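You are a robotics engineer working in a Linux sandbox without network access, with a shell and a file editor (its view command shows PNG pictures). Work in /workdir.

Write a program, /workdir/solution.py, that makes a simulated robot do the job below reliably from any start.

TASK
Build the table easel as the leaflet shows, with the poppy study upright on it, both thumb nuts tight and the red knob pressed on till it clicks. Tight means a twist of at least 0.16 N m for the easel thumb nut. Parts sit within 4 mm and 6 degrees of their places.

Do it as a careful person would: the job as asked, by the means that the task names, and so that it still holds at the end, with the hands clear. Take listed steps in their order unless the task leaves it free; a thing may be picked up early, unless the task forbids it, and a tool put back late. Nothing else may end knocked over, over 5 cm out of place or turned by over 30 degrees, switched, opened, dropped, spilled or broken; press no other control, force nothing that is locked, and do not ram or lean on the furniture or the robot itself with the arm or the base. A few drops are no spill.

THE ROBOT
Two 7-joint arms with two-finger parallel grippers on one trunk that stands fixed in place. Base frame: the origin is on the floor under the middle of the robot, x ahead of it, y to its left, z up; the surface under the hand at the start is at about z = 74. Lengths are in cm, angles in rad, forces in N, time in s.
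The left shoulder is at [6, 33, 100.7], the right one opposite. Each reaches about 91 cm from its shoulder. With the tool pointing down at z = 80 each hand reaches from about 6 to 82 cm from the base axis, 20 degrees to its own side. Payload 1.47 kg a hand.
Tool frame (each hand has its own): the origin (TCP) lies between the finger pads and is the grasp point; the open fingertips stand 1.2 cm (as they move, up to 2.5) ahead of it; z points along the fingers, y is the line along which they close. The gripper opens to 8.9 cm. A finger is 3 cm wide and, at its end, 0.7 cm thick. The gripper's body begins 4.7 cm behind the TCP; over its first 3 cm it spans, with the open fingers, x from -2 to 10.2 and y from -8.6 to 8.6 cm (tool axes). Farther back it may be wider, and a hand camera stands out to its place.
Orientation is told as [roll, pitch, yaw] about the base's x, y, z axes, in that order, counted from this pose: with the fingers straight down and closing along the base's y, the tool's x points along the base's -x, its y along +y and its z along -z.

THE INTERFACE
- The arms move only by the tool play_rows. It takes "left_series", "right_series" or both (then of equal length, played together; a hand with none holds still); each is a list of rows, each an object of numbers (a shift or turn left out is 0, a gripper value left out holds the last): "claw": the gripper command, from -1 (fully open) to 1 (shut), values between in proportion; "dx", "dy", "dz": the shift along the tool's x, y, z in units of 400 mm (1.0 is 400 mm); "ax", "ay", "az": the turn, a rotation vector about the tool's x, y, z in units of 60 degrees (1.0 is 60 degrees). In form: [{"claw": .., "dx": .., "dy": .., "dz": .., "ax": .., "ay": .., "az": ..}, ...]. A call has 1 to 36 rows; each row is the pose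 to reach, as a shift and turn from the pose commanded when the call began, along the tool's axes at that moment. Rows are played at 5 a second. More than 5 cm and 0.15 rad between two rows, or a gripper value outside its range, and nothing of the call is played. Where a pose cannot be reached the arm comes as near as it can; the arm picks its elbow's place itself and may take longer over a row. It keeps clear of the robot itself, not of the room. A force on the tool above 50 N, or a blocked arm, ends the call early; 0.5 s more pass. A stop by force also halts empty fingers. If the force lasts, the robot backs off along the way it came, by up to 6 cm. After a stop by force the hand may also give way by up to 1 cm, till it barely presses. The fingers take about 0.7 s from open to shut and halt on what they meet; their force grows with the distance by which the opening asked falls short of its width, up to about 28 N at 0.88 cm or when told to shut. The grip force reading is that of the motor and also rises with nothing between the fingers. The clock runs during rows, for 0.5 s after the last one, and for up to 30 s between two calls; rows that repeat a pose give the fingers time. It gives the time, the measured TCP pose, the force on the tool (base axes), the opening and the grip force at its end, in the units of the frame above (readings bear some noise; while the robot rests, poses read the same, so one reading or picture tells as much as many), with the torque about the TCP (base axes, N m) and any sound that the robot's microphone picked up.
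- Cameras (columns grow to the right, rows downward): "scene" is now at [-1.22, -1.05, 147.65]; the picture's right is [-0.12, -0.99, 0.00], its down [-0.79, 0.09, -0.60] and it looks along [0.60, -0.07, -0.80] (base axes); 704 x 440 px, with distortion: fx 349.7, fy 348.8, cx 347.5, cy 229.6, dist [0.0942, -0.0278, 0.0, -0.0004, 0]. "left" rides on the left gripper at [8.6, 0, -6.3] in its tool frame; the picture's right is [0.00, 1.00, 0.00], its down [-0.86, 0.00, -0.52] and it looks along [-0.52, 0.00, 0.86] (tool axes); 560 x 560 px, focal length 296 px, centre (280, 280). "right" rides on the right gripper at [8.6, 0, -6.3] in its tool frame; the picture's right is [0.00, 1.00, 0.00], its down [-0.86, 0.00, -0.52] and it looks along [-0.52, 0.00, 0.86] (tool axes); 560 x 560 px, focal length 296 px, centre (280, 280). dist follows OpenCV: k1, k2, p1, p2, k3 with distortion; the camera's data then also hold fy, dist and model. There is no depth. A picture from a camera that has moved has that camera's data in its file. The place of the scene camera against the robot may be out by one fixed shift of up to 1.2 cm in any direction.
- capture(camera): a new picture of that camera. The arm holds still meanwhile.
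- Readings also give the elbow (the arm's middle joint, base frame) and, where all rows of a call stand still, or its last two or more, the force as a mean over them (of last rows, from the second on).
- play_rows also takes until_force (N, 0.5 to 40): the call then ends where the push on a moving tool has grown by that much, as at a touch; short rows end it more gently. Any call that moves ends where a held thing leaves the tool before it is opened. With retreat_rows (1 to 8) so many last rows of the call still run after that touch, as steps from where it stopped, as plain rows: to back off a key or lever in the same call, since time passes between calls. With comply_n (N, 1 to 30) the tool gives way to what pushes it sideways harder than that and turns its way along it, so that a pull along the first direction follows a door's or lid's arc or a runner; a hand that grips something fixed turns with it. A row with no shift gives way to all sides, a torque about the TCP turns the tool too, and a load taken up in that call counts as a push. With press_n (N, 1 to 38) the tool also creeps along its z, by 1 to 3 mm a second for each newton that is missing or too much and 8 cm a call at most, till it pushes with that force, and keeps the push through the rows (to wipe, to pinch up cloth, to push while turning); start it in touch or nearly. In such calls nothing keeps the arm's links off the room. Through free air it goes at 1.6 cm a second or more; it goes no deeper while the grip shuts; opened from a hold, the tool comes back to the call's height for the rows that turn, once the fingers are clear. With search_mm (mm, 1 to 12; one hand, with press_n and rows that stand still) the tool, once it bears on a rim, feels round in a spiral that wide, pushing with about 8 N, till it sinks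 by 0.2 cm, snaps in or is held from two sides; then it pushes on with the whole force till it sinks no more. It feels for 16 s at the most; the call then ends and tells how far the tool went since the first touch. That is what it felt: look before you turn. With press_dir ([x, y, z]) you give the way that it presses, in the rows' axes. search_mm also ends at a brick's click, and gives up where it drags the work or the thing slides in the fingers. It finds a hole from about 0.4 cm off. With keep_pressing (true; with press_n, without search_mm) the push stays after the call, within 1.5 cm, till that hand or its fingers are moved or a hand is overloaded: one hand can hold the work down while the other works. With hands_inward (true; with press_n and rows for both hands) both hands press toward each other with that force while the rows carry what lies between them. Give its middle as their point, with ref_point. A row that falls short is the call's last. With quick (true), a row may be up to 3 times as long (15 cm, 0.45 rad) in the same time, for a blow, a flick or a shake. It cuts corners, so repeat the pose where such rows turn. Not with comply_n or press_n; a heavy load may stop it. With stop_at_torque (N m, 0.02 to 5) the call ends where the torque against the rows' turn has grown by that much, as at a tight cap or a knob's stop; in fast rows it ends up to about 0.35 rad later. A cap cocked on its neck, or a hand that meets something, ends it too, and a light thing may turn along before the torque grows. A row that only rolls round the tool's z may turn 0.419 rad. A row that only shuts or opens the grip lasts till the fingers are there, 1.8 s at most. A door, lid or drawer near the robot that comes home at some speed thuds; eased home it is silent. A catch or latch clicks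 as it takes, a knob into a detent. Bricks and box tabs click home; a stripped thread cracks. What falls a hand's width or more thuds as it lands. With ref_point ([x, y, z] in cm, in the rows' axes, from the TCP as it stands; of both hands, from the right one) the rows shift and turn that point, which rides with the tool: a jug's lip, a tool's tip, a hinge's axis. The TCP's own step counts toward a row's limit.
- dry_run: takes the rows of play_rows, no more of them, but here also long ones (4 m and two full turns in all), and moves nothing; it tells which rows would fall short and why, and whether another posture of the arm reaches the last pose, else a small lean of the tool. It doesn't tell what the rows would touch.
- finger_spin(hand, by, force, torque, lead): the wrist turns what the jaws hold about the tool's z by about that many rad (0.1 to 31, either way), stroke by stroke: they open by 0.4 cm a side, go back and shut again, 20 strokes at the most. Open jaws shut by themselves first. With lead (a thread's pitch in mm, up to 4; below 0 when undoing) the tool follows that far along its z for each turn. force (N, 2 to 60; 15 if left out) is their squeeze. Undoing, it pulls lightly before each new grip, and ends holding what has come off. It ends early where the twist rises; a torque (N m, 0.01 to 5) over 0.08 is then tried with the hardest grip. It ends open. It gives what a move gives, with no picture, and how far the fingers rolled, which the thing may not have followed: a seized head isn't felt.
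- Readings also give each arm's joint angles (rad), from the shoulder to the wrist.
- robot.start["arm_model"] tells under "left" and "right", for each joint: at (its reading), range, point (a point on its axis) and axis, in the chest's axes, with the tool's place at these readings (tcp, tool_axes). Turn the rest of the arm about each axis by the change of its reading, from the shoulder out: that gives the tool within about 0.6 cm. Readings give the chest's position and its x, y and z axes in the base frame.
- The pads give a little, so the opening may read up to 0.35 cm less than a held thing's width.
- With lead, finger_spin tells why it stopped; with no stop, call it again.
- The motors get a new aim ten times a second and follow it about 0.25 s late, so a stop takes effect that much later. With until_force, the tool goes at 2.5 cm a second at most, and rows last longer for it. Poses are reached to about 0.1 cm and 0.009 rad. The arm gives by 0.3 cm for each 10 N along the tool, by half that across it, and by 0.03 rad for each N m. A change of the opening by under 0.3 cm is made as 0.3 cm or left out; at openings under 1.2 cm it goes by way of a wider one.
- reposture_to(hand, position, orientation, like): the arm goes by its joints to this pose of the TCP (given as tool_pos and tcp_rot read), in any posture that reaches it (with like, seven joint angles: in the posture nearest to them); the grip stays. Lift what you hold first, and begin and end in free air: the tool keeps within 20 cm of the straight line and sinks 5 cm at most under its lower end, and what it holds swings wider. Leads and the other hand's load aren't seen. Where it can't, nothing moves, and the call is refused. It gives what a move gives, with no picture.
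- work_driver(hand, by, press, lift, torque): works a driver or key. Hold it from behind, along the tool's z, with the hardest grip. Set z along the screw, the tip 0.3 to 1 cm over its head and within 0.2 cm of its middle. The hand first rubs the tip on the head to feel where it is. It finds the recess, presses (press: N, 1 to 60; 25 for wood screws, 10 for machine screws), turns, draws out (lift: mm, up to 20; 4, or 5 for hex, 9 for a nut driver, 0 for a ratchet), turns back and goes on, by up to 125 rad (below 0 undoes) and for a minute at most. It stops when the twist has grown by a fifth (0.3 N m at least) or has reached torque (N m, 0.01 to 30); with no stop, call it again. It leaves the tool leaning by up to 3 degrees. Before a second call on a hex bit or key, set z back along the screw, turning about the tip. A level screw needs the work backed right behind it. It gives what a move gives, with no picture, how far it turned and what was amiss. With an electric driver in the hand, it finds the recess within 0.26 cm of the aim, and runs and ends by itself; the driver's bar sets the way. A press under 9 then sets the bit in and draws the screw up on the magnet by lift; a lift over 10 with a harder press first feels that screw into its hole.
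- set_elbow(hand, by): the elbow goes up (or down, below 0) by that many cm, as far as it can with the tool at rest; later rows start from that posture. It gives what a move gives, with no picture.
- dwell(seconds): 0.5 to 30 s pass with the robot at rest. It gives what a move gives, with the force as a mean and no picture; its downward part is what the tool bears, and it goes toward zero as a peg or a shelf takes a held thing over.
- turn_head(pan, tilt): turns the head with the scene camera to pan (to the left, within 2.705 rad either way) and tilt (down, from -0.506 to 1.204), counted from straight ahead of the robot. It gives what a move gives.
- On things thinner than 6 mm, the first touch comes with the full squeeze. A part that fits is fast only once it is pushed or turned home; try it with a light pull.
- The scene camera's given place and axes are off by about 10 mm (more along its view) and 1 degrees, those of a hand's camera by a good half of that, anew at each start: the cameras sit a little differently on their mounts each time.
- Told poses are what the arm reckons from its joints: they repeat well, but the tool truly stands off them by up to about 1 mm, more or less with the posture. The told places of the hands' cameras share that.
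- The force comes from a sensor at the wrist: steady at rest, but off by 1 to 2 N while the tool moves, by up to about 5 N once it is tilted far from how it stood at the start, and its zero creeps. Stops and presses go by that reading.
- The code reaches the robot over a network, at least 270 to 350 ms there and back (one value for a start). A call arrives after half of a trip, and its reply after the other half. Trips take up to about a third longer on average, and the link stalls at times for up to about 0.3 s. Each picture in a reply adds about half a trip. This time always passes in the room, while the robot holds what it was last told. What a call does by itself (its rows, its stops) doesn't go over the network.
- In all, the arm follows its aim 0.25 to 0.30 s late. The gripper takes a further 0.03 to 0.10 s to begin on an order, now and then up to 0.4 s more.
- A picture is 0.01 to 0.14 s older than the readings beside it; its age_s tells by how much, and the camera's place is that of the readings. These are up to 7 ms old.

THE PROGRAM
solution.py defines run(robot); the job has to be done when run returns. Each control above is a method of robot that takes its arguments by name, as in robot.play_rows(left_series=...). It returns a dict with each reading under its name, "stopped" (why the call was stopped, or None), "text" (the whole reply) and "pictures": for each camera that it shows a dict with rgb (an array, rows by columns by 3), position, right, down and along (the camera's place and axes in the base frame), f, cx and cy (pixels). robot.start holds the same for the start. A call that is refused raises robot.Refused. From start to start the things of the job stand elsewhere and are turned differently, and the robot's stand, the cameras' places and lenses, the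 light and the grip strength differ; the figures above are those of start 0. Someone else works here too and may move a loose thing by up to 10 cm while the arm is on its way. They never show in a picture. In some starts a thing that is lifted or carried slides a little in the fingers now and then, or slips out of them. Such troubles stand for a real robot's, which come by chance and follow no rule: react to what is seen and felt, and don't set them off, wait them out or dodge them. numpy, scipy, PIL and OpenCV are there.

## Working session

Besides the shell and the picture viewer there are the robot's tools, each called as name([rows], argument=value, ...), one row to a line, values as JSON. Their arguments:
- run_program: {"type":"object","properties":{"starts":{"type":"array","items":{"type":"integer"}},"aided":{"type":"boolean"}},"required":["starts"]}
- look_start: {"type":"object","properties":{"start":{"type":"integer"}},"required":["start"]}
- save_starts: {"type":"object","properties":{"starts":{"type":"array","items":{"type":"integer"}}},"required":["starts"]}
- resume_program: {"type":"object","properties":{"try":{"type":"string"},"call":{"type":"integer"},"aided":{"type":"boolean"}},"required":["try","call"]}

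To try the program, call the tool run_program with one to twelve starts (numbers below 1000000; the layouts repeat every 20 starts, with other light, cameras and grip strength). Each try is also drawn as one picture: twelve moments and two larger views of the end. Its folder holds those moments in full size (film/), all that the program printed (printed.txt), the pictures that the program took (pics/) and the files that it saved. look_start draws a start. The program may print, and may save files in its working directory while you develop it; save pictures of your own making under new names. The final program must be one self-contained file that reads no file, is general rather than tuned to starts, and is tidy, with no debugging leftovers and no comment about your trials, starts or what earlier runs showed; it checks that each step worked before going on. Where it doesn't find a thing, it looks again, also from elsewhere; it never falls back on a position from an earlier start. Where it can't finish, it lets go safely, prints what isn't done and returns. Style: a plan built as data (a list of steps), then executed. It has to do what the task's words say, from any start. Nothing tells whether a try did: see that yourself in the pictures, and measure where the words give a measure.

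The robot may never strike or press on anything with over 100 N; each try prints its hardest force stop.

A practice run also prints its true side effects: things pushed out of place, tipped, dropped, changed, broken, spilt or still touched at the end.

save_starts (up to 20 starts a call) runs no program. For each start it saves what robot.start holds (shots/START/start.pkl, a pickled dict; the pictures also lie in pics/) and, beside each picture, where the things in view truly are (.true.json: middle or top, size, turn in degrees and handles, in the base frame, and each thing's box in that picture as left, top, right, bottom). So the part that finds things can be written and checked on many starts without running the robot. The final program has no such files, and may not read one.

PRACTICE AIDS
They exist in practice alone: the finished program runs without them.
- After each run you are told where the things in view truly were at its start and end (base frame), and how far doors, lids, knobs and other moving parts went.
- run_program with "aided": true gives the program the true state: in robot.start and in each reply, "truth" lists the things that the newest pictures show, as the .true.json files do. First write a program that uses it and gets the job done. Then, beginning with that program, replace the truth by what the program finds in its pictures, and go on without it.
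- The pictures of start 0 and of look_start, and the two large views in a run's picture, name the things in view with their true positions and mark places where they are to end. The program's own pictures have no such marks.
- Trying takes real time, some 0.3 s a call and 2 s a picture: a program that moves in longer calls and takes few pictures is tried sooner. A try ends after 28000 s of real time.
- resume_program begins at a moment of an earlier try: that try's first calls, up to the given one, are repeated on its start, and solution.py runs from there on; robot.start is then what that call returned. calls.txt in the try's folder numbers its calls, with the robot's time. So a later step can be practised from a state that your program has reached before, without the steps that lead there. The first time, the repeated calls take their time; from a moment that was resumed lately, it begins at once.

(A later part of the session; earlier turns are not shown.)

View /workdir/v/s.png

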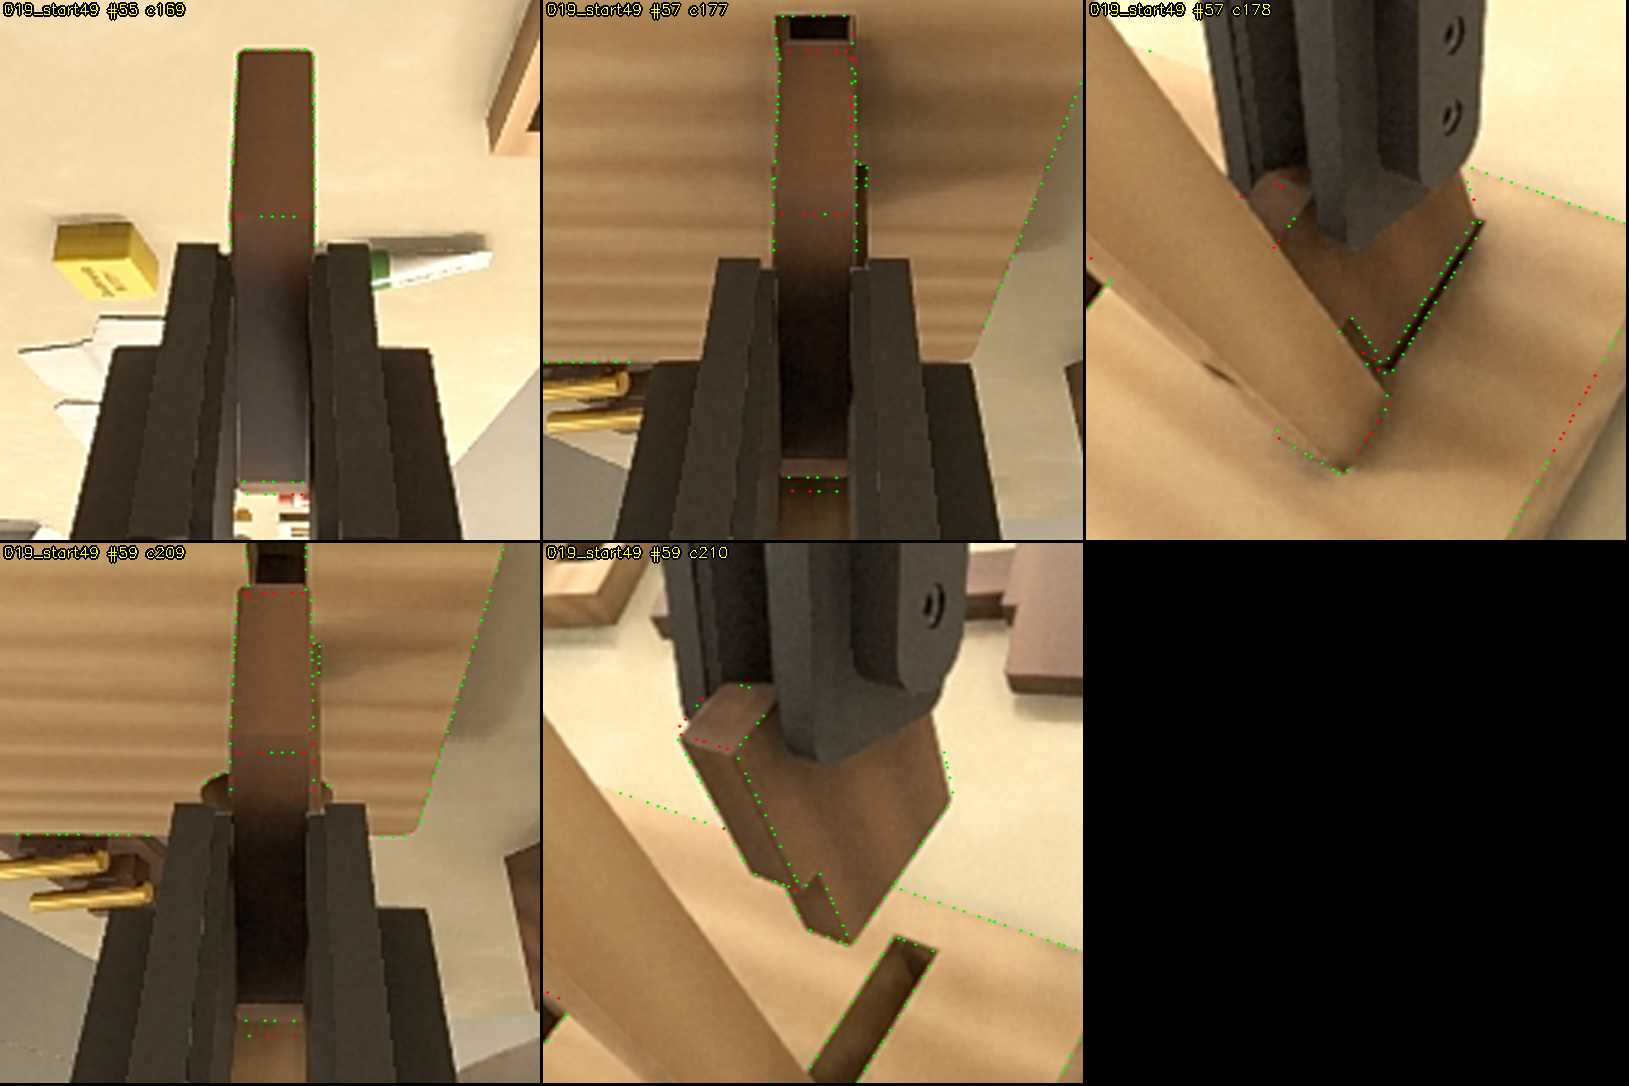

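```bash
cd /workdir && python3 - <<'E'
s=open('st.py').read()
s=s.replace("o.append((f'L{n} ' if n else '')+f'p{float(w[3]):.2f}/{float(w[5]):.2f}'); n=0","o.append('L' if abs(float(w[5])+.45)<.01 and abs(float(w[3])+.45)<.12 else f'p{float(w[3]):.2f}'+('' if abs(float(w[3])-float(w[5]))<.1 else '!'))")
s=s.replace("o.append('S'+' '.join(f'{float(x):.2f}' for x in re.findall(r'-?\\d+\\.\\d*(?:e-?\\d+)?',t)[:7]))","v=[float(x) for x in re.findall(r'-?\\d+\\.\\d*(?:e-?\\d+)?',t)]; o.append(f'S{max(map(abs,v[:3])):.2f},{max(map(abs,v[3:6])):.2f},{v[6]:.2f}')")
s=s.replace("print(d.split('start')[1],k[:7],' '.join(o)[","print(d.split('start')[1],k[:7],' '.join(o).replace('0.','.')[")
open('st.py','w').write(s)
E
python3 st.py 019 "upright|pin" 150 | grep -v "^.. ....... G:[a-z0-9]* L* *L p.[0-9]* p[0-9.]* p[0-9.]*!* left-*.0[0-9] S.0.,.0.,.[89].$"; python3 st.py 019 "ledge|mast|cross|study|clamp|pot|beaker" 170
```

```text
40 left up G:uprl3 L p.13! p.13! F[ .007 -.003 -1.969] p1.97! left.03 S.04,.01,.92
40 right p G:pinr0 L p.23! p.63 p2.92 p3.34 left.06 S.02,.01,.81
41 right u G:uprl3 L L p.10! p.10! F[-.03 .243 -2.091] p2.09! left-.09 S.01,.01,.90
41 left up G:uprl3 L p.08! F[ .018 -.032 -1.971] p1.98! left.02 S.01,.01,.94
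43 left up G:uprl3 MISS G:uprl0 G:uprl0 L p.53 p1.50 p1.95! left.05 S.03,.01,.93
43 right p G:pinl1 L p.59 p2.90 p3.34 left.06 S.03,.01,.63 S.06,.01,.74 S.07,.00,.81
44 left pi G:pinr0 L p.30! p.31! p.21! p.16! p.24! p.21! p.62 p2.94 p3.38 left.02 S.06,.01,.89
45 right p G:pinl0 MISS G:pinl0 L p.61 p2.93 p3.37 left.03 S.04,.00,.79
45 left pi G:pinl1 L p.42! p.55! p2.85 p3.28! left.12 S.09,.01,.86
46 right u G:uprl3 L p.07! F[ .035 .138 -2.093] p2.09! left-.09 S.02,.01,.94
46 right p G:pinr0 L L L p.61 p2.94 p3.37 left.03 S.03,.02,.79
46 left pi G:pinr0 L L p.25! p.37! p2.86 p3.37 left.04 S.01,.01,.88
47 right u G:uprl3 L p.61 p1.51 p2.03! left-.03 S.11,.00,.90
48 right u G:uprl3 !!the upright slipped out of the G:uprl0 L p.60 p1.47 p2.05! left-.05 S.06,.01,.89
48 left up G:uprl3 L p.14! p.70 p1.45 p1.98! left.02 S.07,.02,.90
48 left pi G:pinl0 L p.38! p.41! p2.95 p3.43 left-.03 S.03,.01,.34 S.11,.01,.35 S.06,.01,.22 !!the pin is not in its place G:basr9 !!the right arm was stopped on
49 right u G:uprl0 L L p.17! p.18! F[ .07 .045 -2.093] p2.09! left-.09 S.03,.01,.91
49 left up G:uprl3 L L p.13! p.74 p1.47 p1.99! left.01 S.06,.01,.86
49 right p G:pinr0 L p.39! p.69 p2.89 p3.34 left.06 S.03,.01,.91
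49 left pi G:pinr0 L L p.56 p2.87 p3.35 left.05 S.04,.01,.76
50 left up G:uprl3 L p.16! p.17! F[ .097 .153 -2.067] p2.07! left-.07 S.08,.02,.93
50 left pi G:pinl0 L p.34! p.66 p2.87 p3.26! left.14 S.04,.01,.78
51 left up G:uprl3 L L p.13! p.17! F[-.378 .229 -2.111] p2.10! left-.10 S.06,.03,.86
51 right p G:pinl1 L p.57 p2.93 p3.47 left-.07 S.09,.01,.69 S.08,.01,.68 S.21,.01,.75
51 left pi G:pinl1 L p.24! p.76 p2.86 p3.38 left.02 S.03,.01,.79
40 ledge G:ledr0 !!the ledge cannot be found G:ledr0 !!the ledge cannot be found G:ledr0 !!the ledge cannot be found G:ledr0 !!the ledge cannot be found G:ledr0 !!the ledge cannot
41 ledge G:ledl0 L p.56 p9.32 p9.74 left.06 S.08,.03,.93
41 mast G:masl0 L p.63 p1.22 L p.09! F[ .068 -.092 -1.996] p2.00! left.00 S.04,.03,.87
41 cross r G:rail3 L p.54 p1.11 L p.52 p1.85 p2.49! left-.09 S.03,.01,.88
41 poppy s G:stur0 L p.61 p.72! left.06 S.07,.03,.92
41 top cla G:clal6 L p.57 p1.99 p2.60! left-.10 S.10,.06,.89
41 water p G:potr1 L p.58 p1.49 p1.98! left.02 S.01,.00,1.00
41 brush b G:bear1 L p.62 p1.52 p1.91! left.09 S.06,.01,.97
43 ledge G:ledl0 L p.53 p9.37 p9.77 left.03 S.09,.03,.88
43 mast G:masl3 L p.59 p1.21 !the right arm was stopped on i p-.06 !!the right arm was stopped on i L L p.57 p1.19 L L p.09! F[ .088 .179 -2.114] p2.11! left-.11 S.01,.04,.87
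43 cross r G:rair3 L L p.62 p1.20 L p.65 p1.90 p2.44! left-.04 S.07,.00,.92
43 poppy s G:stur6 !!no hand can get at the study !!no hand can get at the study !!no hand can get at the study !!no hand can get at the study !!no hand can get at the study
44 ledge G:ledl0 L L p.64 p9.20! p9.81 left-.01 S.06,.06,.94
44 mast G:masl3 L L p.54 p1.16 L p.62 p1.47 p1.96! left.04 S.03,.01,.90
44 cross r G:rair3 L p.57 p1.24 L p.60 p1.91 p2.38! left.02 S.04,.01,.82
44 poppy s G:stur6 L p.61 p.71! left.07 S.11,.02,.92
44 top cla G:clal15 G:clar6 MISS G:clar12 G:clar12 L p.63 p2.02 p2.50! left-.00 S.11,.04,.90
45 ledge G:ledr0 L p.63 p9.31 p9.81 left-.01 S.05,.06,.96
45 mast G:masr3 G:masl3 L L p.57 p1.20 L p.02! F[-.073 .099 -.19 ] p.03! L L p-.00! p.01! p-.02! p-.01! p.13! p.14! p.08! p-.02! p-.02! p-.02! p-.02! p-.03! p-.03! p-.00! p-.02! 
45 cross r G:rair3 L p.69 p1.23 L p.51 p1.84 p2.47! left-.07 S.06,.02,.88
45 poppy s G:stur0 L p.59 p.71! left.07 S.10,.02,.95
45 top cla G:clal6 L p.60 p2.05 p2.48! left.02 S.12,.07,.92
46 ledge G:ledl1 L p.51 p9.27 p9.75 left.05 S.09,.06,.96
46 mast G:masl0 L p.56 p1.14 !the right arm was stopped on i p-.10! !!the right arm was stopped on i L p.58 p1.16 !the right arm was stopped on i p-.12! !!the right arm was stopp
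46 cross r G:rair0 L p.57 p1.19 L p.55 p1.89 p2.45! left-.06 S.08,.02,.93
46 poppy s G:stur0 L L p.57 p.80! left-.02 S.12,.02,.86
46 top cla G:clal12 L p.59 p2.00 p2.54! left-.04 S.11,.06,.91
46 water p G:potr1 L p.16! p.75 p1.54 p1.99! left.01 S.04,.00,.98
46 brush b G:bear1 MISS G:bear2 G:bear2 L p.62 p1.48 p2.03! left-.03 S.04,.00,.85
47 ledge G:ledl0 L p.61 p9.33 p9.84 left-.04 S.09,.03,.95
47 mast G:masl3 L p.59 p1.14 L p.60 p1.49 p1.86! left.14 S.06,.01,.83
47 cross r G:rair0 L p.64 p1.20 L p.61 p1.95 p2.38! left.02 S.05,.00,.90
47 poppy s G:stur6 L p.61 p.74! left.04 S.09,.02,.95
47 top cla G:clal19 G:clar6 L p.63 p2.03 p2.51! left-.01 S.08,.05,.92
47 water p G:potr2 L p.62 p1.57 p2.00! left-.00 S.04,.01,.87
47 brush b G:bear2 L p.60 p1.48 p1.98! left.02 S.06,.00,.88
49 ledge G:ledr0 !!the ledge slipped out of the f !!the ledge cannot be found !!the ledge cannot be found !!the ledge cannot be found !!the ledge cannot be found
50 ledge G:ledr0 L p.59 p9.27 p9.81 left-.01 S.08,.06,.95
50 mast G:masl0 L p.65 p1.23 L p.03! F[ .091 .081 -1.97 ] p1.97! left.03 S.02,.02,.94
50 cross r G:rair3 L p.65 p1.25 L p.56 p1.95 p2.45! left-.05 S.05,.01,.86
50 poppy s G:stur6 !!no hand can get at the study !!no hand can get at the study !!no hand can get at the study !!no hand can get at the study !!no hand can get at the study
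51 ledge G:ledl1 L p.55 p9.30 p9.75 left.05 S.08,.06,.89
51 mast G:masr0 L p.55 p1.13 L L p.60 p1.50 p1.97! left.03 S.05,.01,.88
51 cross r G:rair3 L p.64 p1.15 L p.63 p1.95 p2.40! left.00 S.07,.01,.83
```

```bash
cd /workdir; wc -l src/*.py; ls; cat mk.py; cat ed.py
```

```text
   186 src/a_math.py
   140 src/b_shapes.py
    30 src/c_hand.py
   272 src/d_vision.py
   226 src/e_arm.py
   269 src/f_parts.py
   380 src/g_scene.py
   245 src/h_motion.py
   295 src/i_handle.py
   573 src/j_build.py
  2616 total
all.py
ba0.py
cal006.pkl
cal12L.npy
cal12left.npy
cal12right.npy
crop.py
d1.py
d2.py
d3.py
d4.py
d5.py
dev.py
devrun.py
e1.py
e2.py
ed.py
fake.py
fdrop.py
fk.sh
geo.py
ih.py
k1.py
kin0.py
lg.sh
lib0.py
logger.py
mk.py
montage.py
mx.py
p1.py
pics
q1.py
q2.py
rp.py
runs
sh.py
shots
solution.py
src
src_016
src_019
st.py
start0
t0.py
t1.py
t2.py
t3.py
t4.py
t5.py
t6.py
t7.py
t8.py
v
x1.py
x2.py
x3.py
x4.py
x5.py
x6.py
y1.py
y2.py
y3.py
y4.py
y5.py
y6.py
zm.py
"""mk.py [until] [resume state]: writes the development solution.py"""
import sys, dev
until=sys.argv[1] if len(sys.argv)>1 else ''; res=sys.argv[2] if len(sys.argv)>2 else ''
extra=open(sys.argv[3]).read() if len(sys.argv)>3 else ''
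open('/workdir/solution.py','w').write(dev.source()+open('logger.py').read()+open('devrun.py').read()+f'UNTIL={until!r}\nRESUME={res and "/workdir/"+res!r}\n'+extra)
def sub(f,a,b,n=1):
    f='/workdir/src/'+f if '/' not in f else f
    s=open(f).read(); assert s.count(a)>=1,(f,a); assert n!=1 or s.count(a)==1,('ambiguous',f,a); open(f,'w').write(s.replace(a,b))
def between(f,a,b,new):
    """replaces from the start of a up to (not including) b"""
    f='/workdir/src/'+f if '/' not in f else f
    s=open(f).read(); i=s.index(a); j=s.index(b,i+1) if b else len(s); open(f,'w').write(s[:i]+new+s[j:])
```

```bash
cd /workdir; cat src/j_build.py
```

```text
# ---------------------------------------------------------------------------- the plan

@dataclass(eq=False)
class Step:
    """One step of the leaflet.

    seat: the part's pose on the base. approach: where it comes from, in the base's axes.
    gates: the holes or posts that it meets on the way, each as a list of (point on the part,
    name of an earlier step, point on that step's part). finish: the Builder method that brings it
    home through the last gate. way: its direction of travel, in its own axes. beyond: how far past
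    its seat it is pushed to make sure that it bears; below 0 it is let go that much short of it.
    peek: a place beside the first gate from which the part hides nothing. otherwise: another way
    to the same end.
    """
    name: str
    kind: str
    seat: np.ndarray = None
    approach: tuple = ()
    gates: tuple = ()
    finish: str = "push_home"
    way: tuple = (0, 0, -1)
    beyond: float = 0.4
    peek: tuple = ()
    otherwise: "Step" = None


FOOT = 0.8           # height of the feet of everything that stands in the base
THREAD_PITCH = 1.0   # mm
NUT_TORQUE = 0.22    # N m, with a margin over the 0.16 that counts as tight
O = (0, 0, 0)
SIDES = (("right", 7.5), ("left", -7.5))


def pin_step(side, x, face, otherwise=None):
    """A pin that goes into an upright from the front (face -1) or from the back (face 1)."""
    return Step(f"{side} pin", "pin", shift(x, 2, FOOT + 5.6) @ HALF_TURN[face > 0],
                (0, 6.4 * face, 0), [[((0, 2.6, 0), f"{side} upright", (0, 0.8 * face, 5.63))]],
                way=(0, 1, 0), beyond=0, otherwise=otherwise)


PLAN = [
    Step("base", "base"),
    *(Step(f"{side} upright", "upright", shift(x, 2, FOOT), (0, 0, 5.2),
           [[(O, "base", (x, 2, 2.8))]]) for side, x in SIDES),
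    *(Step(f"{side} brace", "brace", shift(x, 4.825, FOOT), (0, 1.8, 5),
           [[((0, 0.225, 0), "base", (x, 5.05, 2.8))]]) for side, x in SIDES),
    *(pin_step(side, x, -1, pin_step(side, x, 1)) for side, x in SIDES),
    Step("ledge", "ledge", shift(0, 1.05, FOOT + 6), (0, 0, 16),
         [[((x, 0.95, 0), f"{side} upright", (0, 0, 17.3)) for side, x in SIDES]],
         beyond=-1.5, peek=(0, -3.5, 3.6)),
    Step("mast", "mast", shift(0, 2, FOOT), (0, 0, 10.7),
         [[(O, "ledge", (0, 0.95, 1.4))], [(O, "base", (0, 2, 2.8))]]),
    Step("cross rail", "rail", shift(0, 2, FOOT + 17.3), (0, 0, 9.3),
         [[(O, "mast", (0, 0, 23.6))],
          [((x, 0, 0), f"{side} upright", (0, 0, 19.7)) for side, x in SIDES]], peek=(0, -3, 2)),
    *(Step(f"{side} washer", "washer", shift(x, 2, FOOT + 18.5), (0, 0, 4),
           [[(O, f"{side} upright", (0, 0, 19.7))]], beyond=-0.3) for side, x in SIDES),
    *(Step(f"{side} thumb nut", "nut", shift(x, 2, FOOT + 18.8), (0, 0, 4),
           [[(O, f"{side} upright", (0, 0, 19.7))]], "screw_down") for side, x in SIDES),
    Step("poppy study", "study", shift(0, -0.62, FOOT + 7.42) @ turn(X, -0.08), (0, -2, 4),
         [[(O, "ledge", (0, -1.65, 2.2))]]),
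    Step("top clamp", "clamp", shift(0, 1.5, FOOT + 20.5), (0, 0, 6.2),
         [[((0, 0.5, 0.6), "mast", (0, 0, 23.6))]]),
    Step("red knob", "knob", shift(0, 2, FOOT + 23.6), (0, 0, 3.6),
         [[(O, "mast", (0, 0, 24.4))]], "click_on"),
    Step("water pot", "pot", shift(-7, -5, FOOT), (0, -1, 5), [[(O, "base", (-7, -5, 2.8))]]),
    Step("brush beaker", "beaker", shift(7, -5, FOOT), (0, -1, 5), [[(O, "base", (7, -5, 2.8))]]),
]


# ---------------------------------------------------------------------------- building

def flat(x, y, yaw):
    """A pose on the table, or an array of them."""
    T = np.tile(SAME, np.shape(x) + (1, 1))
    T[..., :3, :3] = Rotation.from_rotvec(np.multiply.outer(yaw, Z)).as_matrix()
    T[..., 0, 3], T[..., 1, 3], T[..., 2, 3] = x, y, TABLE
    return T


class Thrust:
    """A held part on its way through a gate. Depths count from the gate's mouth."""
    STANDOFF = -0.45
    INSIDE = 0.35

    def __init__(self, arm, at_gate, way):
        self.arm, self.at_gate, self.way = arm, at_gate, way

    def depth(self, tool=None):
        return ((self.arm.tool if tool is None else tool) - self.at_gate)[:3, 3] @ self.way

    def at(self, depth, line):
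        """The tool's pose at a depth, on the line through another pose."""
        return pose((depth - self.depth(line)) * self.way) @ line

    def push(self, depth, force, step=0.1, line=None):
        """Goes on to a depth, on its own line or another, unless the push grows by force."""
        line = self.arm.aim if line is None else line
        self.arm.move(self.at(self.depth(), line), self.at(depth, line), step=step, until_force=force)
        LOG("pushed", round(self.depth(), 2), "of", round(depth, 2))
        return self.depth()

    def probe(self, depth, enough, force, radii, line, step=0.1):
        """Backs off and pushes again, on lines round the given one, till it gets deep enough."""
        side = unit(np.cross(self.way, (1, 2, 3)))
        for radius in radii:
            for angle in np.linspace(0, 2 * PI, int(45 * radius) + 1, endpoint=False):
                if self.depth() > enough:
                    return
                self.arm.move(self.at(self.depth() - 0.3, self.arm.aim))
                self.push(depth, force, step, pose(radius * moved(turn(self.way, angle), side)) @ line)

    def enter(self, rubbing):
        """Gets the part in. If the rim stops it, it rubs or hops round till it finds the hole."""
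        if 0.1 < self.push(0.6, 3, line=self.at_gate) < 0.5:
            self.push(0.7, 4)
        if rubbing and self.depth() < self.INSIDE:
            self.arm.press(self.way, 8, search_mm=3)
            LOG("felt", self.arm.tool[:3, 3] - self.at_gate[:3, 3])
        elif not rubbing:
            self.probe(0.6, self.INSIDE, 3, (0.12, 0.24), self.at_gate)
        return self.depth() > self.INSIDE

    def slide(self, depth, enough, force, step=0.1):
        """Pushes on to a depth, easing the part this way and that where it binds too soon."""
        for radius in (0, 0.07, 0.13):
            if radius:
                self.probe(depth, enough, force, [radius], self.arm.aim, step)
            elif self.depth() < depth - 0.05:
                self.push(depth, force, step)
        return self.depth() > enough - 0.3


class Builder(Handler):
    """Carries out the steps of the plan."""
    WORK_ROOM = Boxes.of(((-16, -20, 0), (16, 14, 9)))

    def __init__(self, robot):
        super().__init__(robot, Scene())
        self.built = {}
        self.site = None

    # ---- the base is turned side-on to the robot, so that one hand has each of its faces

    def base_tracks(self, goals):
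        """Ways for the base to the goals, as rows of (x, y, yaw), each with a cost."""
        T = self.scene.base.T
        start, share = np.r_[T[:2, 3], yaw_of(T)], np.linspace(0, 1, 9)[1:, None]
        for goal in goals:
            for dx, dy, turned in [(None, None, 0.5), (0, 5, 0), (0, -5, 0)] + list(
                    itertools.product((-8, -4), (-4, 0, 4), (0, 0.3))):
                via = (start + goal) / 2 if dx is None else start + (dx, dy, turned * (goal - start)[2])
                length = np.linalg.norm((via - start)[:2]) + np.linalg.norm((goal - via)[:2])
                yield (0.05 * length + 0.3 * (dx is not None),
                       np.vstack([start + share * (via - start), via + share * (goal - via)]))

    def best_tracks(self, goals):
        """For each goal the way that disturbs the fewest parts and no fixture, and its cost."""
        scene, base = self.scene, self.scene.base
        costs, tracks = map(np.array, zip(*self.base_tracks(goals)))
        swept = base.shape.hull.at(flat(*tracks.reshape(-1, 3).T))
        for thing in scene.known([base] + scene.riders()):
            boxes = thing.shape.body.at(thing.T)
            now = base.shape.hull.at(base.T).clearance(boxes)[0]
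            gaps = swept.clearance(boxes, 2).reshape(len(tracks), -1)
            costs += (gaps.min(1) < min(1.0, now - 0.2)) * (3 if thing in scene.movable() else 100)
        overhang = scene.near_edge - (swept.middle - swept.extent())[:, 0].reshape(len(tracks), -1)
        costs += 100 * (overhang[:, -1] > -0.5)
        best = costs.reshape(len(goals), -1).argmin(1) + np.arange(len(goals)) * len(costs) // len(goals)
        return tracks[best], costs[best]

    def rehearse(self, site):
        """How awkward the steps would be for the arms with the base at a site."""
        scene, base, costs = self.scene, flat(*site), []
        gone, built = scene.movable() + [scene.base], scene.base.shape.hull.at(base)
        for step in PLAN[1:]:
            gone = gone + scene.every(step.kind)
            costs.append(self.easiest(step, base, scene.boxes(gone) + built)[0])
            built += KINDS[step.kind].shape.hull.at(base @ step.seat)
        LOG("rehearsed", site, round(sum(costs), 1), np.round(costs, 1))
        return sum(costs)

    def choose_site(self):
        """A place for the base at which the hands can do every step."""
        sites = np.array(list(itertools.product(np.arange(44, 60, 2.5), np.arange(-16, 9, 3.0),
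                                                (-0.3, -0.15, 0, 0.15, 0.3))))
        costs = self.best_tracks(sites)[1]
        promise, tried = costs + (((sites - (51, -6, 0)) / (6, 7, 0.25)) ** 2).sum(1), []
        while promise.min() < 100 and len(tried) < (4 if min(tried, default=[50])[0] < 50 else 14):
            k = promise.argmin()
            tried.append((costs[k] + self.rehearse(sites[k]), k))
            promise += 4 * np.exp(-(((sites - sites[k]) / (3, 3.5, 0.18)) ** 2).sum(1))
        if not tried:
            raise Trouble("there is no room to turn the base")
        return sites[min(tried)[1]]

    def drag(self, track):
        """Drags the base along as much of the track as one grip allows."""
        base, options = self.scene.base, []
        obstacles = self.scene.room() + self.scene.boxes([base] + self.scene.riders())
        for stance in self.picks(base, self.wishes(base.kind)):
            linkage, tools = stance.arm.linkage, track @ stance.grip.T
            hand = hand_boxes(stance.grip.width + 2 * stance.grip.play)
            gaps = hand.gaps(tools, obstacles)
            q, count = linkage.follow(stance.q[None], stance.T[None])[0], 0
            for tool, room in zip(tools, gaps):
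                q, reached = linkage.follow(q, tool[None], 5)
                if (not reached[0] or room < 0.4 or linkage.strain(q)[0][0] > 2
                        or linkage.links(q).touch(obstacles, 1.5)):
                    break
                count += 1
            options.append((stance.cost - 5 * count / len(track), count, stance))
        _, count, stance = min([o for o in options if o[1]] or [(0, 0, None)], key=lambda o: o[0])
        if not count:
            raise Trouble("no hand can get at the base")
        arm = stance.arm
        swept = hand_boxes(WIDE_OPEN).at(track[:count] @ stance.grip.T)
        if self.other(arm).boxes().touch(swept.grown(12)):
            self.retire(self.other(arm))
        if self.grasp(base, stance):
            LOG("drag", count, "of", len(track))
            try:
                lifted = [pose(0.12 * Z) @ T @ inv(base.local) for T in track[:count]]
                arm.play(arm.path(pose(0.12 * Z) @ arm.aim, *lifted, step=1.8)
                         + [pose(-0.12 * Z) @ lifted[-1]])
            finally:
                T = arm.tool @ inv(stance.grip.T)
                base.set(flat(*T[:2, 3], yaw_of(T)))
                self.let_go(arm)
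            arm.move(pose(base.LIFT / 2) @ arm.aim)
            self.spread(arm)
            if not self.scene.confirms(self.look(arm), base):
                self.relocate(base, base.T[:3, 3])

    def place_base(self):
        """Brings the base to its site, or back there if it has strayed far."""
        base = self.scene.base
        if self.site is None:
            self.site = self.choose_site()
            self.work_room = self.WORK_ROOM.at(flat(*self.site))
        for _ in range(7):
            if (gap(base.T, flat(*self.site)) < np.array((3, 0.2) if self.built else (1.2, 0.08))).all():
                base.seat, self.built["base"] = SAME, base
                return
            for arm in self.arms:
                self.empty_hand(arm)
            tracks, costs = self.best_tracks([self.site])
            LOG("base track", costs[0], tracks[0][[7, 15]])
            if costs[0] > 100:
                self.site = None
                raise Trouble("the base's way is blocked")
            self.clear(base.shape.hull.grown(0.75).at(flat(*tracks[0].T)))
            self.drag(flat(*tracks[0].T))
        raise Trouble("the base could not be turned")

    # ---- fetching a part

    def seatings(self, step, wishes, base, things):
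        """Stances for putting a part in its place. An arm that reaches round to the other arm's
        side of the easel leaves that little room to watch from."""
        seat = base @ step.seat @ pose(min(step.beyond, 0) * np.array(step.way))
        found = self.stances(wishes, [seat @ T for T in KINDS[step.kind].turns],
                             base[:3, :3] @ step.approach, things)
        for s in found:
            wrist = moved(s.T, -22 * Z) - seat[:3, 3]
            s.cost += 0.15 * max(-wrist[1] * np.sign(s.arm.linkage.shoulder[1]), 0)
        return sorted(found, key=lambda stance: stance.cost)

    def easiest(self, step, base, things):
        """How awkward a step is, and the way of doing it that is least so. What comes from a
        holder has to go in as it is taken."""
        kind, options = KINDS[step.kind], []
        wishes = self.wishes(kind, SPARE)
        if self.scene.slots(kind):
            wishes = {(s.arm, s.grip) for thing in self.scene.loose() if thing.kind is kind
                      for s in self.picks(thing, wishes)} or wishes
        for way in filter(None, (step, step.otherwise)):
            found = self.seatings(way, wishes, base, things)
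            options.append((found[0].cost + (way is not step) if found else 50, way))
        return min(options, key=lambda option: option[0])

    def fetch(self, step):
        """Gets the step's part into a hand so that it can be put in place; gives that stance."""
        scene, kind = self.scene, KINDS[step.kind]
        fitting = self.wishes(kind, SPARE)

        def seatings(wishes, without):
            return self.seatings(step, wishes, scene.base.T, scene.boxes(without))

        for _ in range(9):
            for arm in self.arms:
                if arm.load and arm.load.kind is kind and arm.grip.cost < SPARE:
                    held = self.held(arm)
                    as_meant = (gap(held.T, arm.grip.T) < np.array([0.45, 0.1])).all()
                    for grip in [held] + [arm.grip] * bool(as_meant):
                        for stance in seatings([(arm, grip)], [arm.load]):
                            return stance
                self.empty_hand(arm)
            things = [t for t in scene.loose() if t.kind is kind]
            things = [t for t in things if not t.level] or things
            finals = {(s.arm, s.grip): s.cost for s in seatings(fitting, things[:1])[::-1]}
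            if not finals:
                blocked = seatings(fitting, scene.movable())
                if not blocked:
                    raise Trouble("no hand reaches the place")
                self.clear(blocked[0].sweep().grown(1.2))
                continue
            options = [(s.cost + finals[s.arm, s.grip], thing, s)
                       for thing in things for s in self.picks(thing, finals)]
            if options:
                self.take(*min(options, key=lambda option: option[0])[1:])
            else:
                LOG("relay", kind.name)
                self.shift_thing(things[0], finals)
        raise Trouble(f"no {kind.name} could be taken up in a way that serves")

    # ---- lining it up by sight

    def gate_pose(self, step, gate):
        """The pose in which the part just meets a gate: square to the base, or to two posts."""
        hosts = [self.built[name].T for _, name, _ in gate]
        own = np.array([point for point, _, _ in gate], float)
        theirs = np.array([moved(T, point) for T, (_, _, point) in zip(hosts, gate)])
        axes = (self.scene.base.T @ step.seat)[:3, :3]
        if len(gate) > 1:
            up = unit(np.mean(hosts, 0)[:3, 2])
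            back = unit(np.cross(up, theirs[0] - theirs[1]))
            axes = np.column_stack([np.cross(back, up), back, up])
        return pose(theirs.mean(0) - axes @ own.mean(0), axes)

    def hosts(self, gate):
        return list({self.built[name]: None for name in [n for _, n, _ in gate] + ["base"]})

    def blindness(self, tools, subjects, points, way):
        """How far, in cm, cameras on hands at these poses leave the part's place against its
        hosts in doubt, across its way. Subjects are (shape, pose), the part first."""
        fixed = Boxes.join(shape.core.at(T) for shape, T in subjects) + self.scene.boxes(
            [arm.load for arm in self.arms if arm.load], "core")
        hands = Boxes.join(hand_boxes(opening).at(tool)[:-3] for tool, opening in tools)
        total = np.tile(np.eye(3) / 0.3 ** 2, (len(points), 1, 1))
        for tool, _ in tools:
            camera = tool @ CAMERA
            eye, known = camera[:3, 3], np.tile(np.eye(3), (2, len(points), 1, 1))
            for k, (shape, T) in enumerate(subjects):
                edge, tangents = shape.outline(moved(inv(T), eye), 0.03)
                edge, tangents = moved(T, edge), tangents @ T[:3, :3].T
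                local = moved(inv(camera), edge)
                keep = (abs(local[:, :2]).max(1) < 0.85 * local[:, 2]) & ~(fixed + hands).hide(edge, eye)
                pull = unit(np.cross(tangents, edge - eye)) * 500 / np.linalg.norm(local, axis=1)[:, None]
                near = keep / (1 + (np.linalg.norm(edge - points[:, None], axis=2) / 3.5) ** 2)
                known[min(k, 1)] += np.einsum("pn,ni,nj->pij", near, pull, pull)
            total += np.linalg.inv(np.linalg.inv(known).sum(0))
        across = np.eye(3) - 0.9 * np.outer(way, way)
        return np.sqrt(np.einsum("ij,pji->p", across, np.linalg.inv(total)).max())

    def watch(self, step, gate, stance):
        """Brings the free hand's camera to where it best sees the part meet the gate."""
        arm, watcher = stance.arm, self.other(stance.arm)
        meeting = self.gate_pose(step, gate)
        way = meeting[:3, :3] @ step.way
        part = pose(Thrust.STANDOFF * way) @ meeting
        holder = part @ arm.load.kind.turns[stance.tag] @ inv(arm.load.local)
        points = moved(meeting, [point for point, _, _ in gate])
        subjects = [(arm.load.shape, part)] + [(host.shape, host.T) for host in self.hosts(gate)]
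        taken = stance.sweep() + arm.boxes() + arm.load.shape.hull.at(part)
        spread = np.ptp(points, axis=0).max()

        def flaw(tool):
            return 40 * self.blindness([(holder, arm.opening), (tool, WIDE_OPEN)], subjects, points, way)

        if not self.take_viewpoint(watcher, points.mean(0), taken, flaw,
                                   reach=(14 + spread / 4, 24 + spread / 4)):
            self.retire(watcher)

    def line_up(self, step, gate, stance):
        """Brings the part to just before a gate and gives its thrust through that."""
        arm, thing, earlier = stance.arm, stance.arm.load, []
        own, spin = [point for point, _, _ in gate], inv(thing.kind.turns[stance.tag])
        if step.peek and gate is step.gates[0]:
            goal = self.gate_pose(step, gate) @ pose(step.peek) @ inv(thing.T @ spin) @ arm.tool
            arm.move(pose(max(goal[2, 3] - arm.aim[2, 3], 0) * Z) @ arm.aim, goal, step=2)
        for attempt in range(7):
            seen = self.check_load(arm, *self.hosts(gate), earlier=earlier)
            earlier = earlier or seen
            meeting, part = self.gate_pose(step, gate), thing.T @ spin
            thrust = Thrust(arm, meeting @ inv(part) @ arm.tool, meeting[:3, :3] @ step.way)
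            off = moved(inv(meeting) @ part, own) - own
            aside = np.linalg.norm(np.cross(off, step.way), axis=1).max()
            LOG("line up", off.round(3).tolist(), to_twist(inv(meeting) @ part)[3:])
            if (aside < 0.11 + 0.02 * attempt and abs(thrust.depth() - thrust.STANDOFF) < 0.3
                    and gap(meeting, part)[1] < 0.025 + 0.005 * attempt):
                return thrust
            if thrust.depth() > thrust.STANDOFF + 0.2:
                thrust.push(thrust.STANDOFF, 8, 0.5)
            thrust.push(thrust.STANDOFF, 6, 0.5, thrust.at_gate)
        raise Trouble(f"the {step.kind} cannot be lined up")

    # ---- bringing it home by feel

    def enter(self, step, gate, stance):
        """Gets the part into a gate and gives its thrust. Rubbing suits the firm base; the other
        parts stand loose and would be dragged along by it."""
        for attempt in range(3):
            thrust = self.line_up(step, gate, stance)
            if thrust.enter((gate[0][1] == "base") != (attempt == 1) and step.way[2] != 0):
                return thrust
            thrust.push(thrust.STANDOFF, 10, 0.3)
        raise Trouble(f"the {step.kind} does not go in")

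    def push_home(self, step, stance):
        """Slides the part through its last gate to its seat."""
        point, name, host_point = step.gates[-1][0]
        travel = moved(step.seat, point) - moved(self.built[name].seat, host_point)
        home = travel @ step.seat[:3, :3] @ step.way + min(step.beyond, 0)
        thrust = self.enter(step, step.gates[-1], stance)
        if not ((home < thrust.depth() + 0.9 or thrust.slide(home - 0.5, home - 0.7, 5, 0.35))
                and thrust.slide(home + max(step.beyond, 0), home - 0.25, 4)):
            raise Trouble(f"the {step.kind} is stuck on its way")
        LOG("left", home - thrust.depth())

    def screw_down(self, step, stance):
        """Sets the nut on its stud and turns it till it is tight."""
        arm, nut = stance.arm, stance.arm.load
        thrust = self.line_up(step, step.gates[-1], stance)
        thrust.push(0.7, 3, line=thrust.at_gate)
        for _ in range(4):
            arm.command("finger_spin", hand=arm.side, by=31, lead=THREAD_PITCH, torque=NUT_TORQUE)
            arm.aim = arm.tool
            LOG("SPIN", arm.tool[:3, 3], arm.reply.get("fingers rolled"), arm.reply.get("strokes"), arm.reply.get("heard"))
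            if "torque asked for" in (arm.reply["stopped"] or ""):
                return
        nut.set(step.seat, self.scene.base, step.seat)
        self.let_go(arm)
        if self.examine(step, nut):
            raise Impasse("the nut does not get tight")
        raise Trouble("the nut did not catch on its thread")

    def click_on(self, step, stance):
        """Presses the knob on, harder each time, till it is heard to click."""
        thrust = self.enter(step, step.gates[-1], stance)
        for force in (20, 30, 38):
            thrust.push(2.5, force, 0.15)
            LOG("CLICK", stance.arm.tool[:3, 3], stance.arm.force, stance.arm.reply.get("heard"))
            if any(word in str(stance.arm.reply.get("heard")) for word in ("click", "snap")):
                return
        raise Trouble("the knob does not click")

    def put_in(self, step):
        """Fetches the step's part, puts it in its place and lets go; gives the part."""
        if step.otherwise:
            step = self.easiest(step, self.scene.base.T, self.scene.boxes(self.scene.loose()))[1]
        stance = self.fetch(step)
        arm, thing = stance.arm, stance.arm.load
        LOG("seating", arm.side, round(stance.cost, 2), step.approach)
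        self.travel(arm, stance.hover, stance.q, stance.sweep())
        arm.engaged = True
        try:
            for gate in step.gates[:-1]:
                self.watch(step, gate, stance)
                self.enter(step, gate, stance).slide(1.2, 0.9, 4)
            self.watch(step, step.gates[-1], stance)
            getattr(self, step.finish)(step, stance)
        except Trouble as trouble:
            LOG("TROUBLE in put_in", trouble)
            if not arm.load:
                raise
            way = (self.scene.base.T @ step.seat)[:3, :3] @ step.way
            Thrust(arm, stance.hover, way).push(0, 15, 0.5)
            if self.still_holds(arm):
                raise
            finished = step.finish == "push_home"
        else:
            finished = True
        thing.set(step.seat, self.scene.base, step.seat)
        self.let_go(arm)
        self.spread(arm)
        if not self.examine(step, thing, finished):
            raise Trouble(f"the {step.kind} is not in its place")
        thing.seat, self.built[step.name] = step.seat, thing

    # ---- checking, and starting afresh

    def still_holds(self, arm):
        arm.play([arm.aim] * 3, 0)
        return arm.holds()

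    def inspect(self, arm, thing):
        """A picture of a built-in part from a good place, if the arm can get to one."""
        base, middle = self.scene.base, moved(thing.T, thing.kind.middle)
        subjects = [(thing.shape, thing.T), (base.shape, base.T)]

        def flaw(tool):
            sight = unit((tool @ CAMERA)[:3, 3] - middle) @ thing.T[:3, :3]
            facing = max([sight @ normal for _, _, normal in thing.shape.marks], default=1)
            return (40 * self.blindness([(tool, WIDE_OPEN)], subjects, middle[None], 0 * Z)
                    + 10 * (facing < 0.4))

        there = self.take_viewpoint(arm, middle, self.other(arm).boxes(), flaw)
        return self.look(arm) if there else []

    def examine(self, step, thing, finished=True):
        """Tells whether a part that was let go at its seat sits there. If not, it counts as loose:
        where it was seen or, if it was not seen, in an unknown place."""
        scene, views, helpers = self.scene, self.look(*self.arms), list(self.arms)
        while True:
            seen = scene.measure(views, [thing, scene.base])[0]
            share, home = support(seen), thing.kind.like(thing.local, step.seat, 0.4, 0.15)
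            LOG("seated", step.name, to_twist(inv(step.seat) @ thing.local), "share", share, marked(seen), home)
            if share > 0.75 and home or not helpers:
                break
            thing.guess.T = thing.guess.nominal
            views += self.inspect(helpers.pop(), thing)
        if share < 0.4 or share < 0.75 and marked(seen) < 0.3:
            thing.guess, thing.carrier = None, None
            return False
        if share < 0.65:
            thing.guess.T, home = thing.guess.nominal, True
        if not (home and finished):
            way = (scene.base.T @ step.seat)[:3, :3] @ step.way
            thing.set(thing.T, level=False)
            thing.exit = way * min(scene.base.T[:3, :3] @ step.approach @ way, -6)
        return home and finished

    def recover(self):
        """Backs both hands off and finds out where things are after a mishap."""
        scene, near = self.scene, self.scene.base.T[:3, 3]
        for arm in self.arms:
            if arm.load and not self.still_holds(arm):
                arm.load.guess, arm.load.carrier, arm.load, near = None, None, None, arm.tool[:3, 3]
            arm.engaged = False
            self.withdraw(arm, 1.5)
            self.spread(arm)
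        views = self.look(*self.arms)
        if in_view(scene.sightings(scene.base, views)) and not scene.confirms(views, scene.base):
            self.relocate(scene.base, scene.base.T[:3, 3])
        for thing in scene.things:
            if not thing.guess:
                self.relocate(thing, near)

    def do(self, step):
        """Carries out a step, starting it afresh after a mishap."""
        for attempt in range(5):
            try:
                if attempt:
                    self.recover()
                self.place_base()
                if step.name not in self.built:
                    self.put_in(step)
                return
            except Trouble as trouble:
                LOG("TROUBLE", trouble)
                reason = str(trouble)
        raise Impasse(reason)

    def stand_down(self):
        """Sets down what the hands still hold and takes them clear of the work."""
        for action, arm in itertools.product((self.empty_hand, self.retire), self.arms):
            arm.engaged = False
            with contextlib.suppress(Trouble):
                action(arm)


def run(robot):
    builder = Builder(robot)
    try:
        builder.take_stock()
        for step in PLAN:
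            builder.do(step)
    except (Trouble, Impasse) as reason:
        print(f"Stopped: {reason}.")
    builder.stand_down()
    undone = [step.name for step in PLAN if step.name not in builder.built]
    print(f"Not done: {', '.join(undone)}." if undone else "The easel is built.")
```

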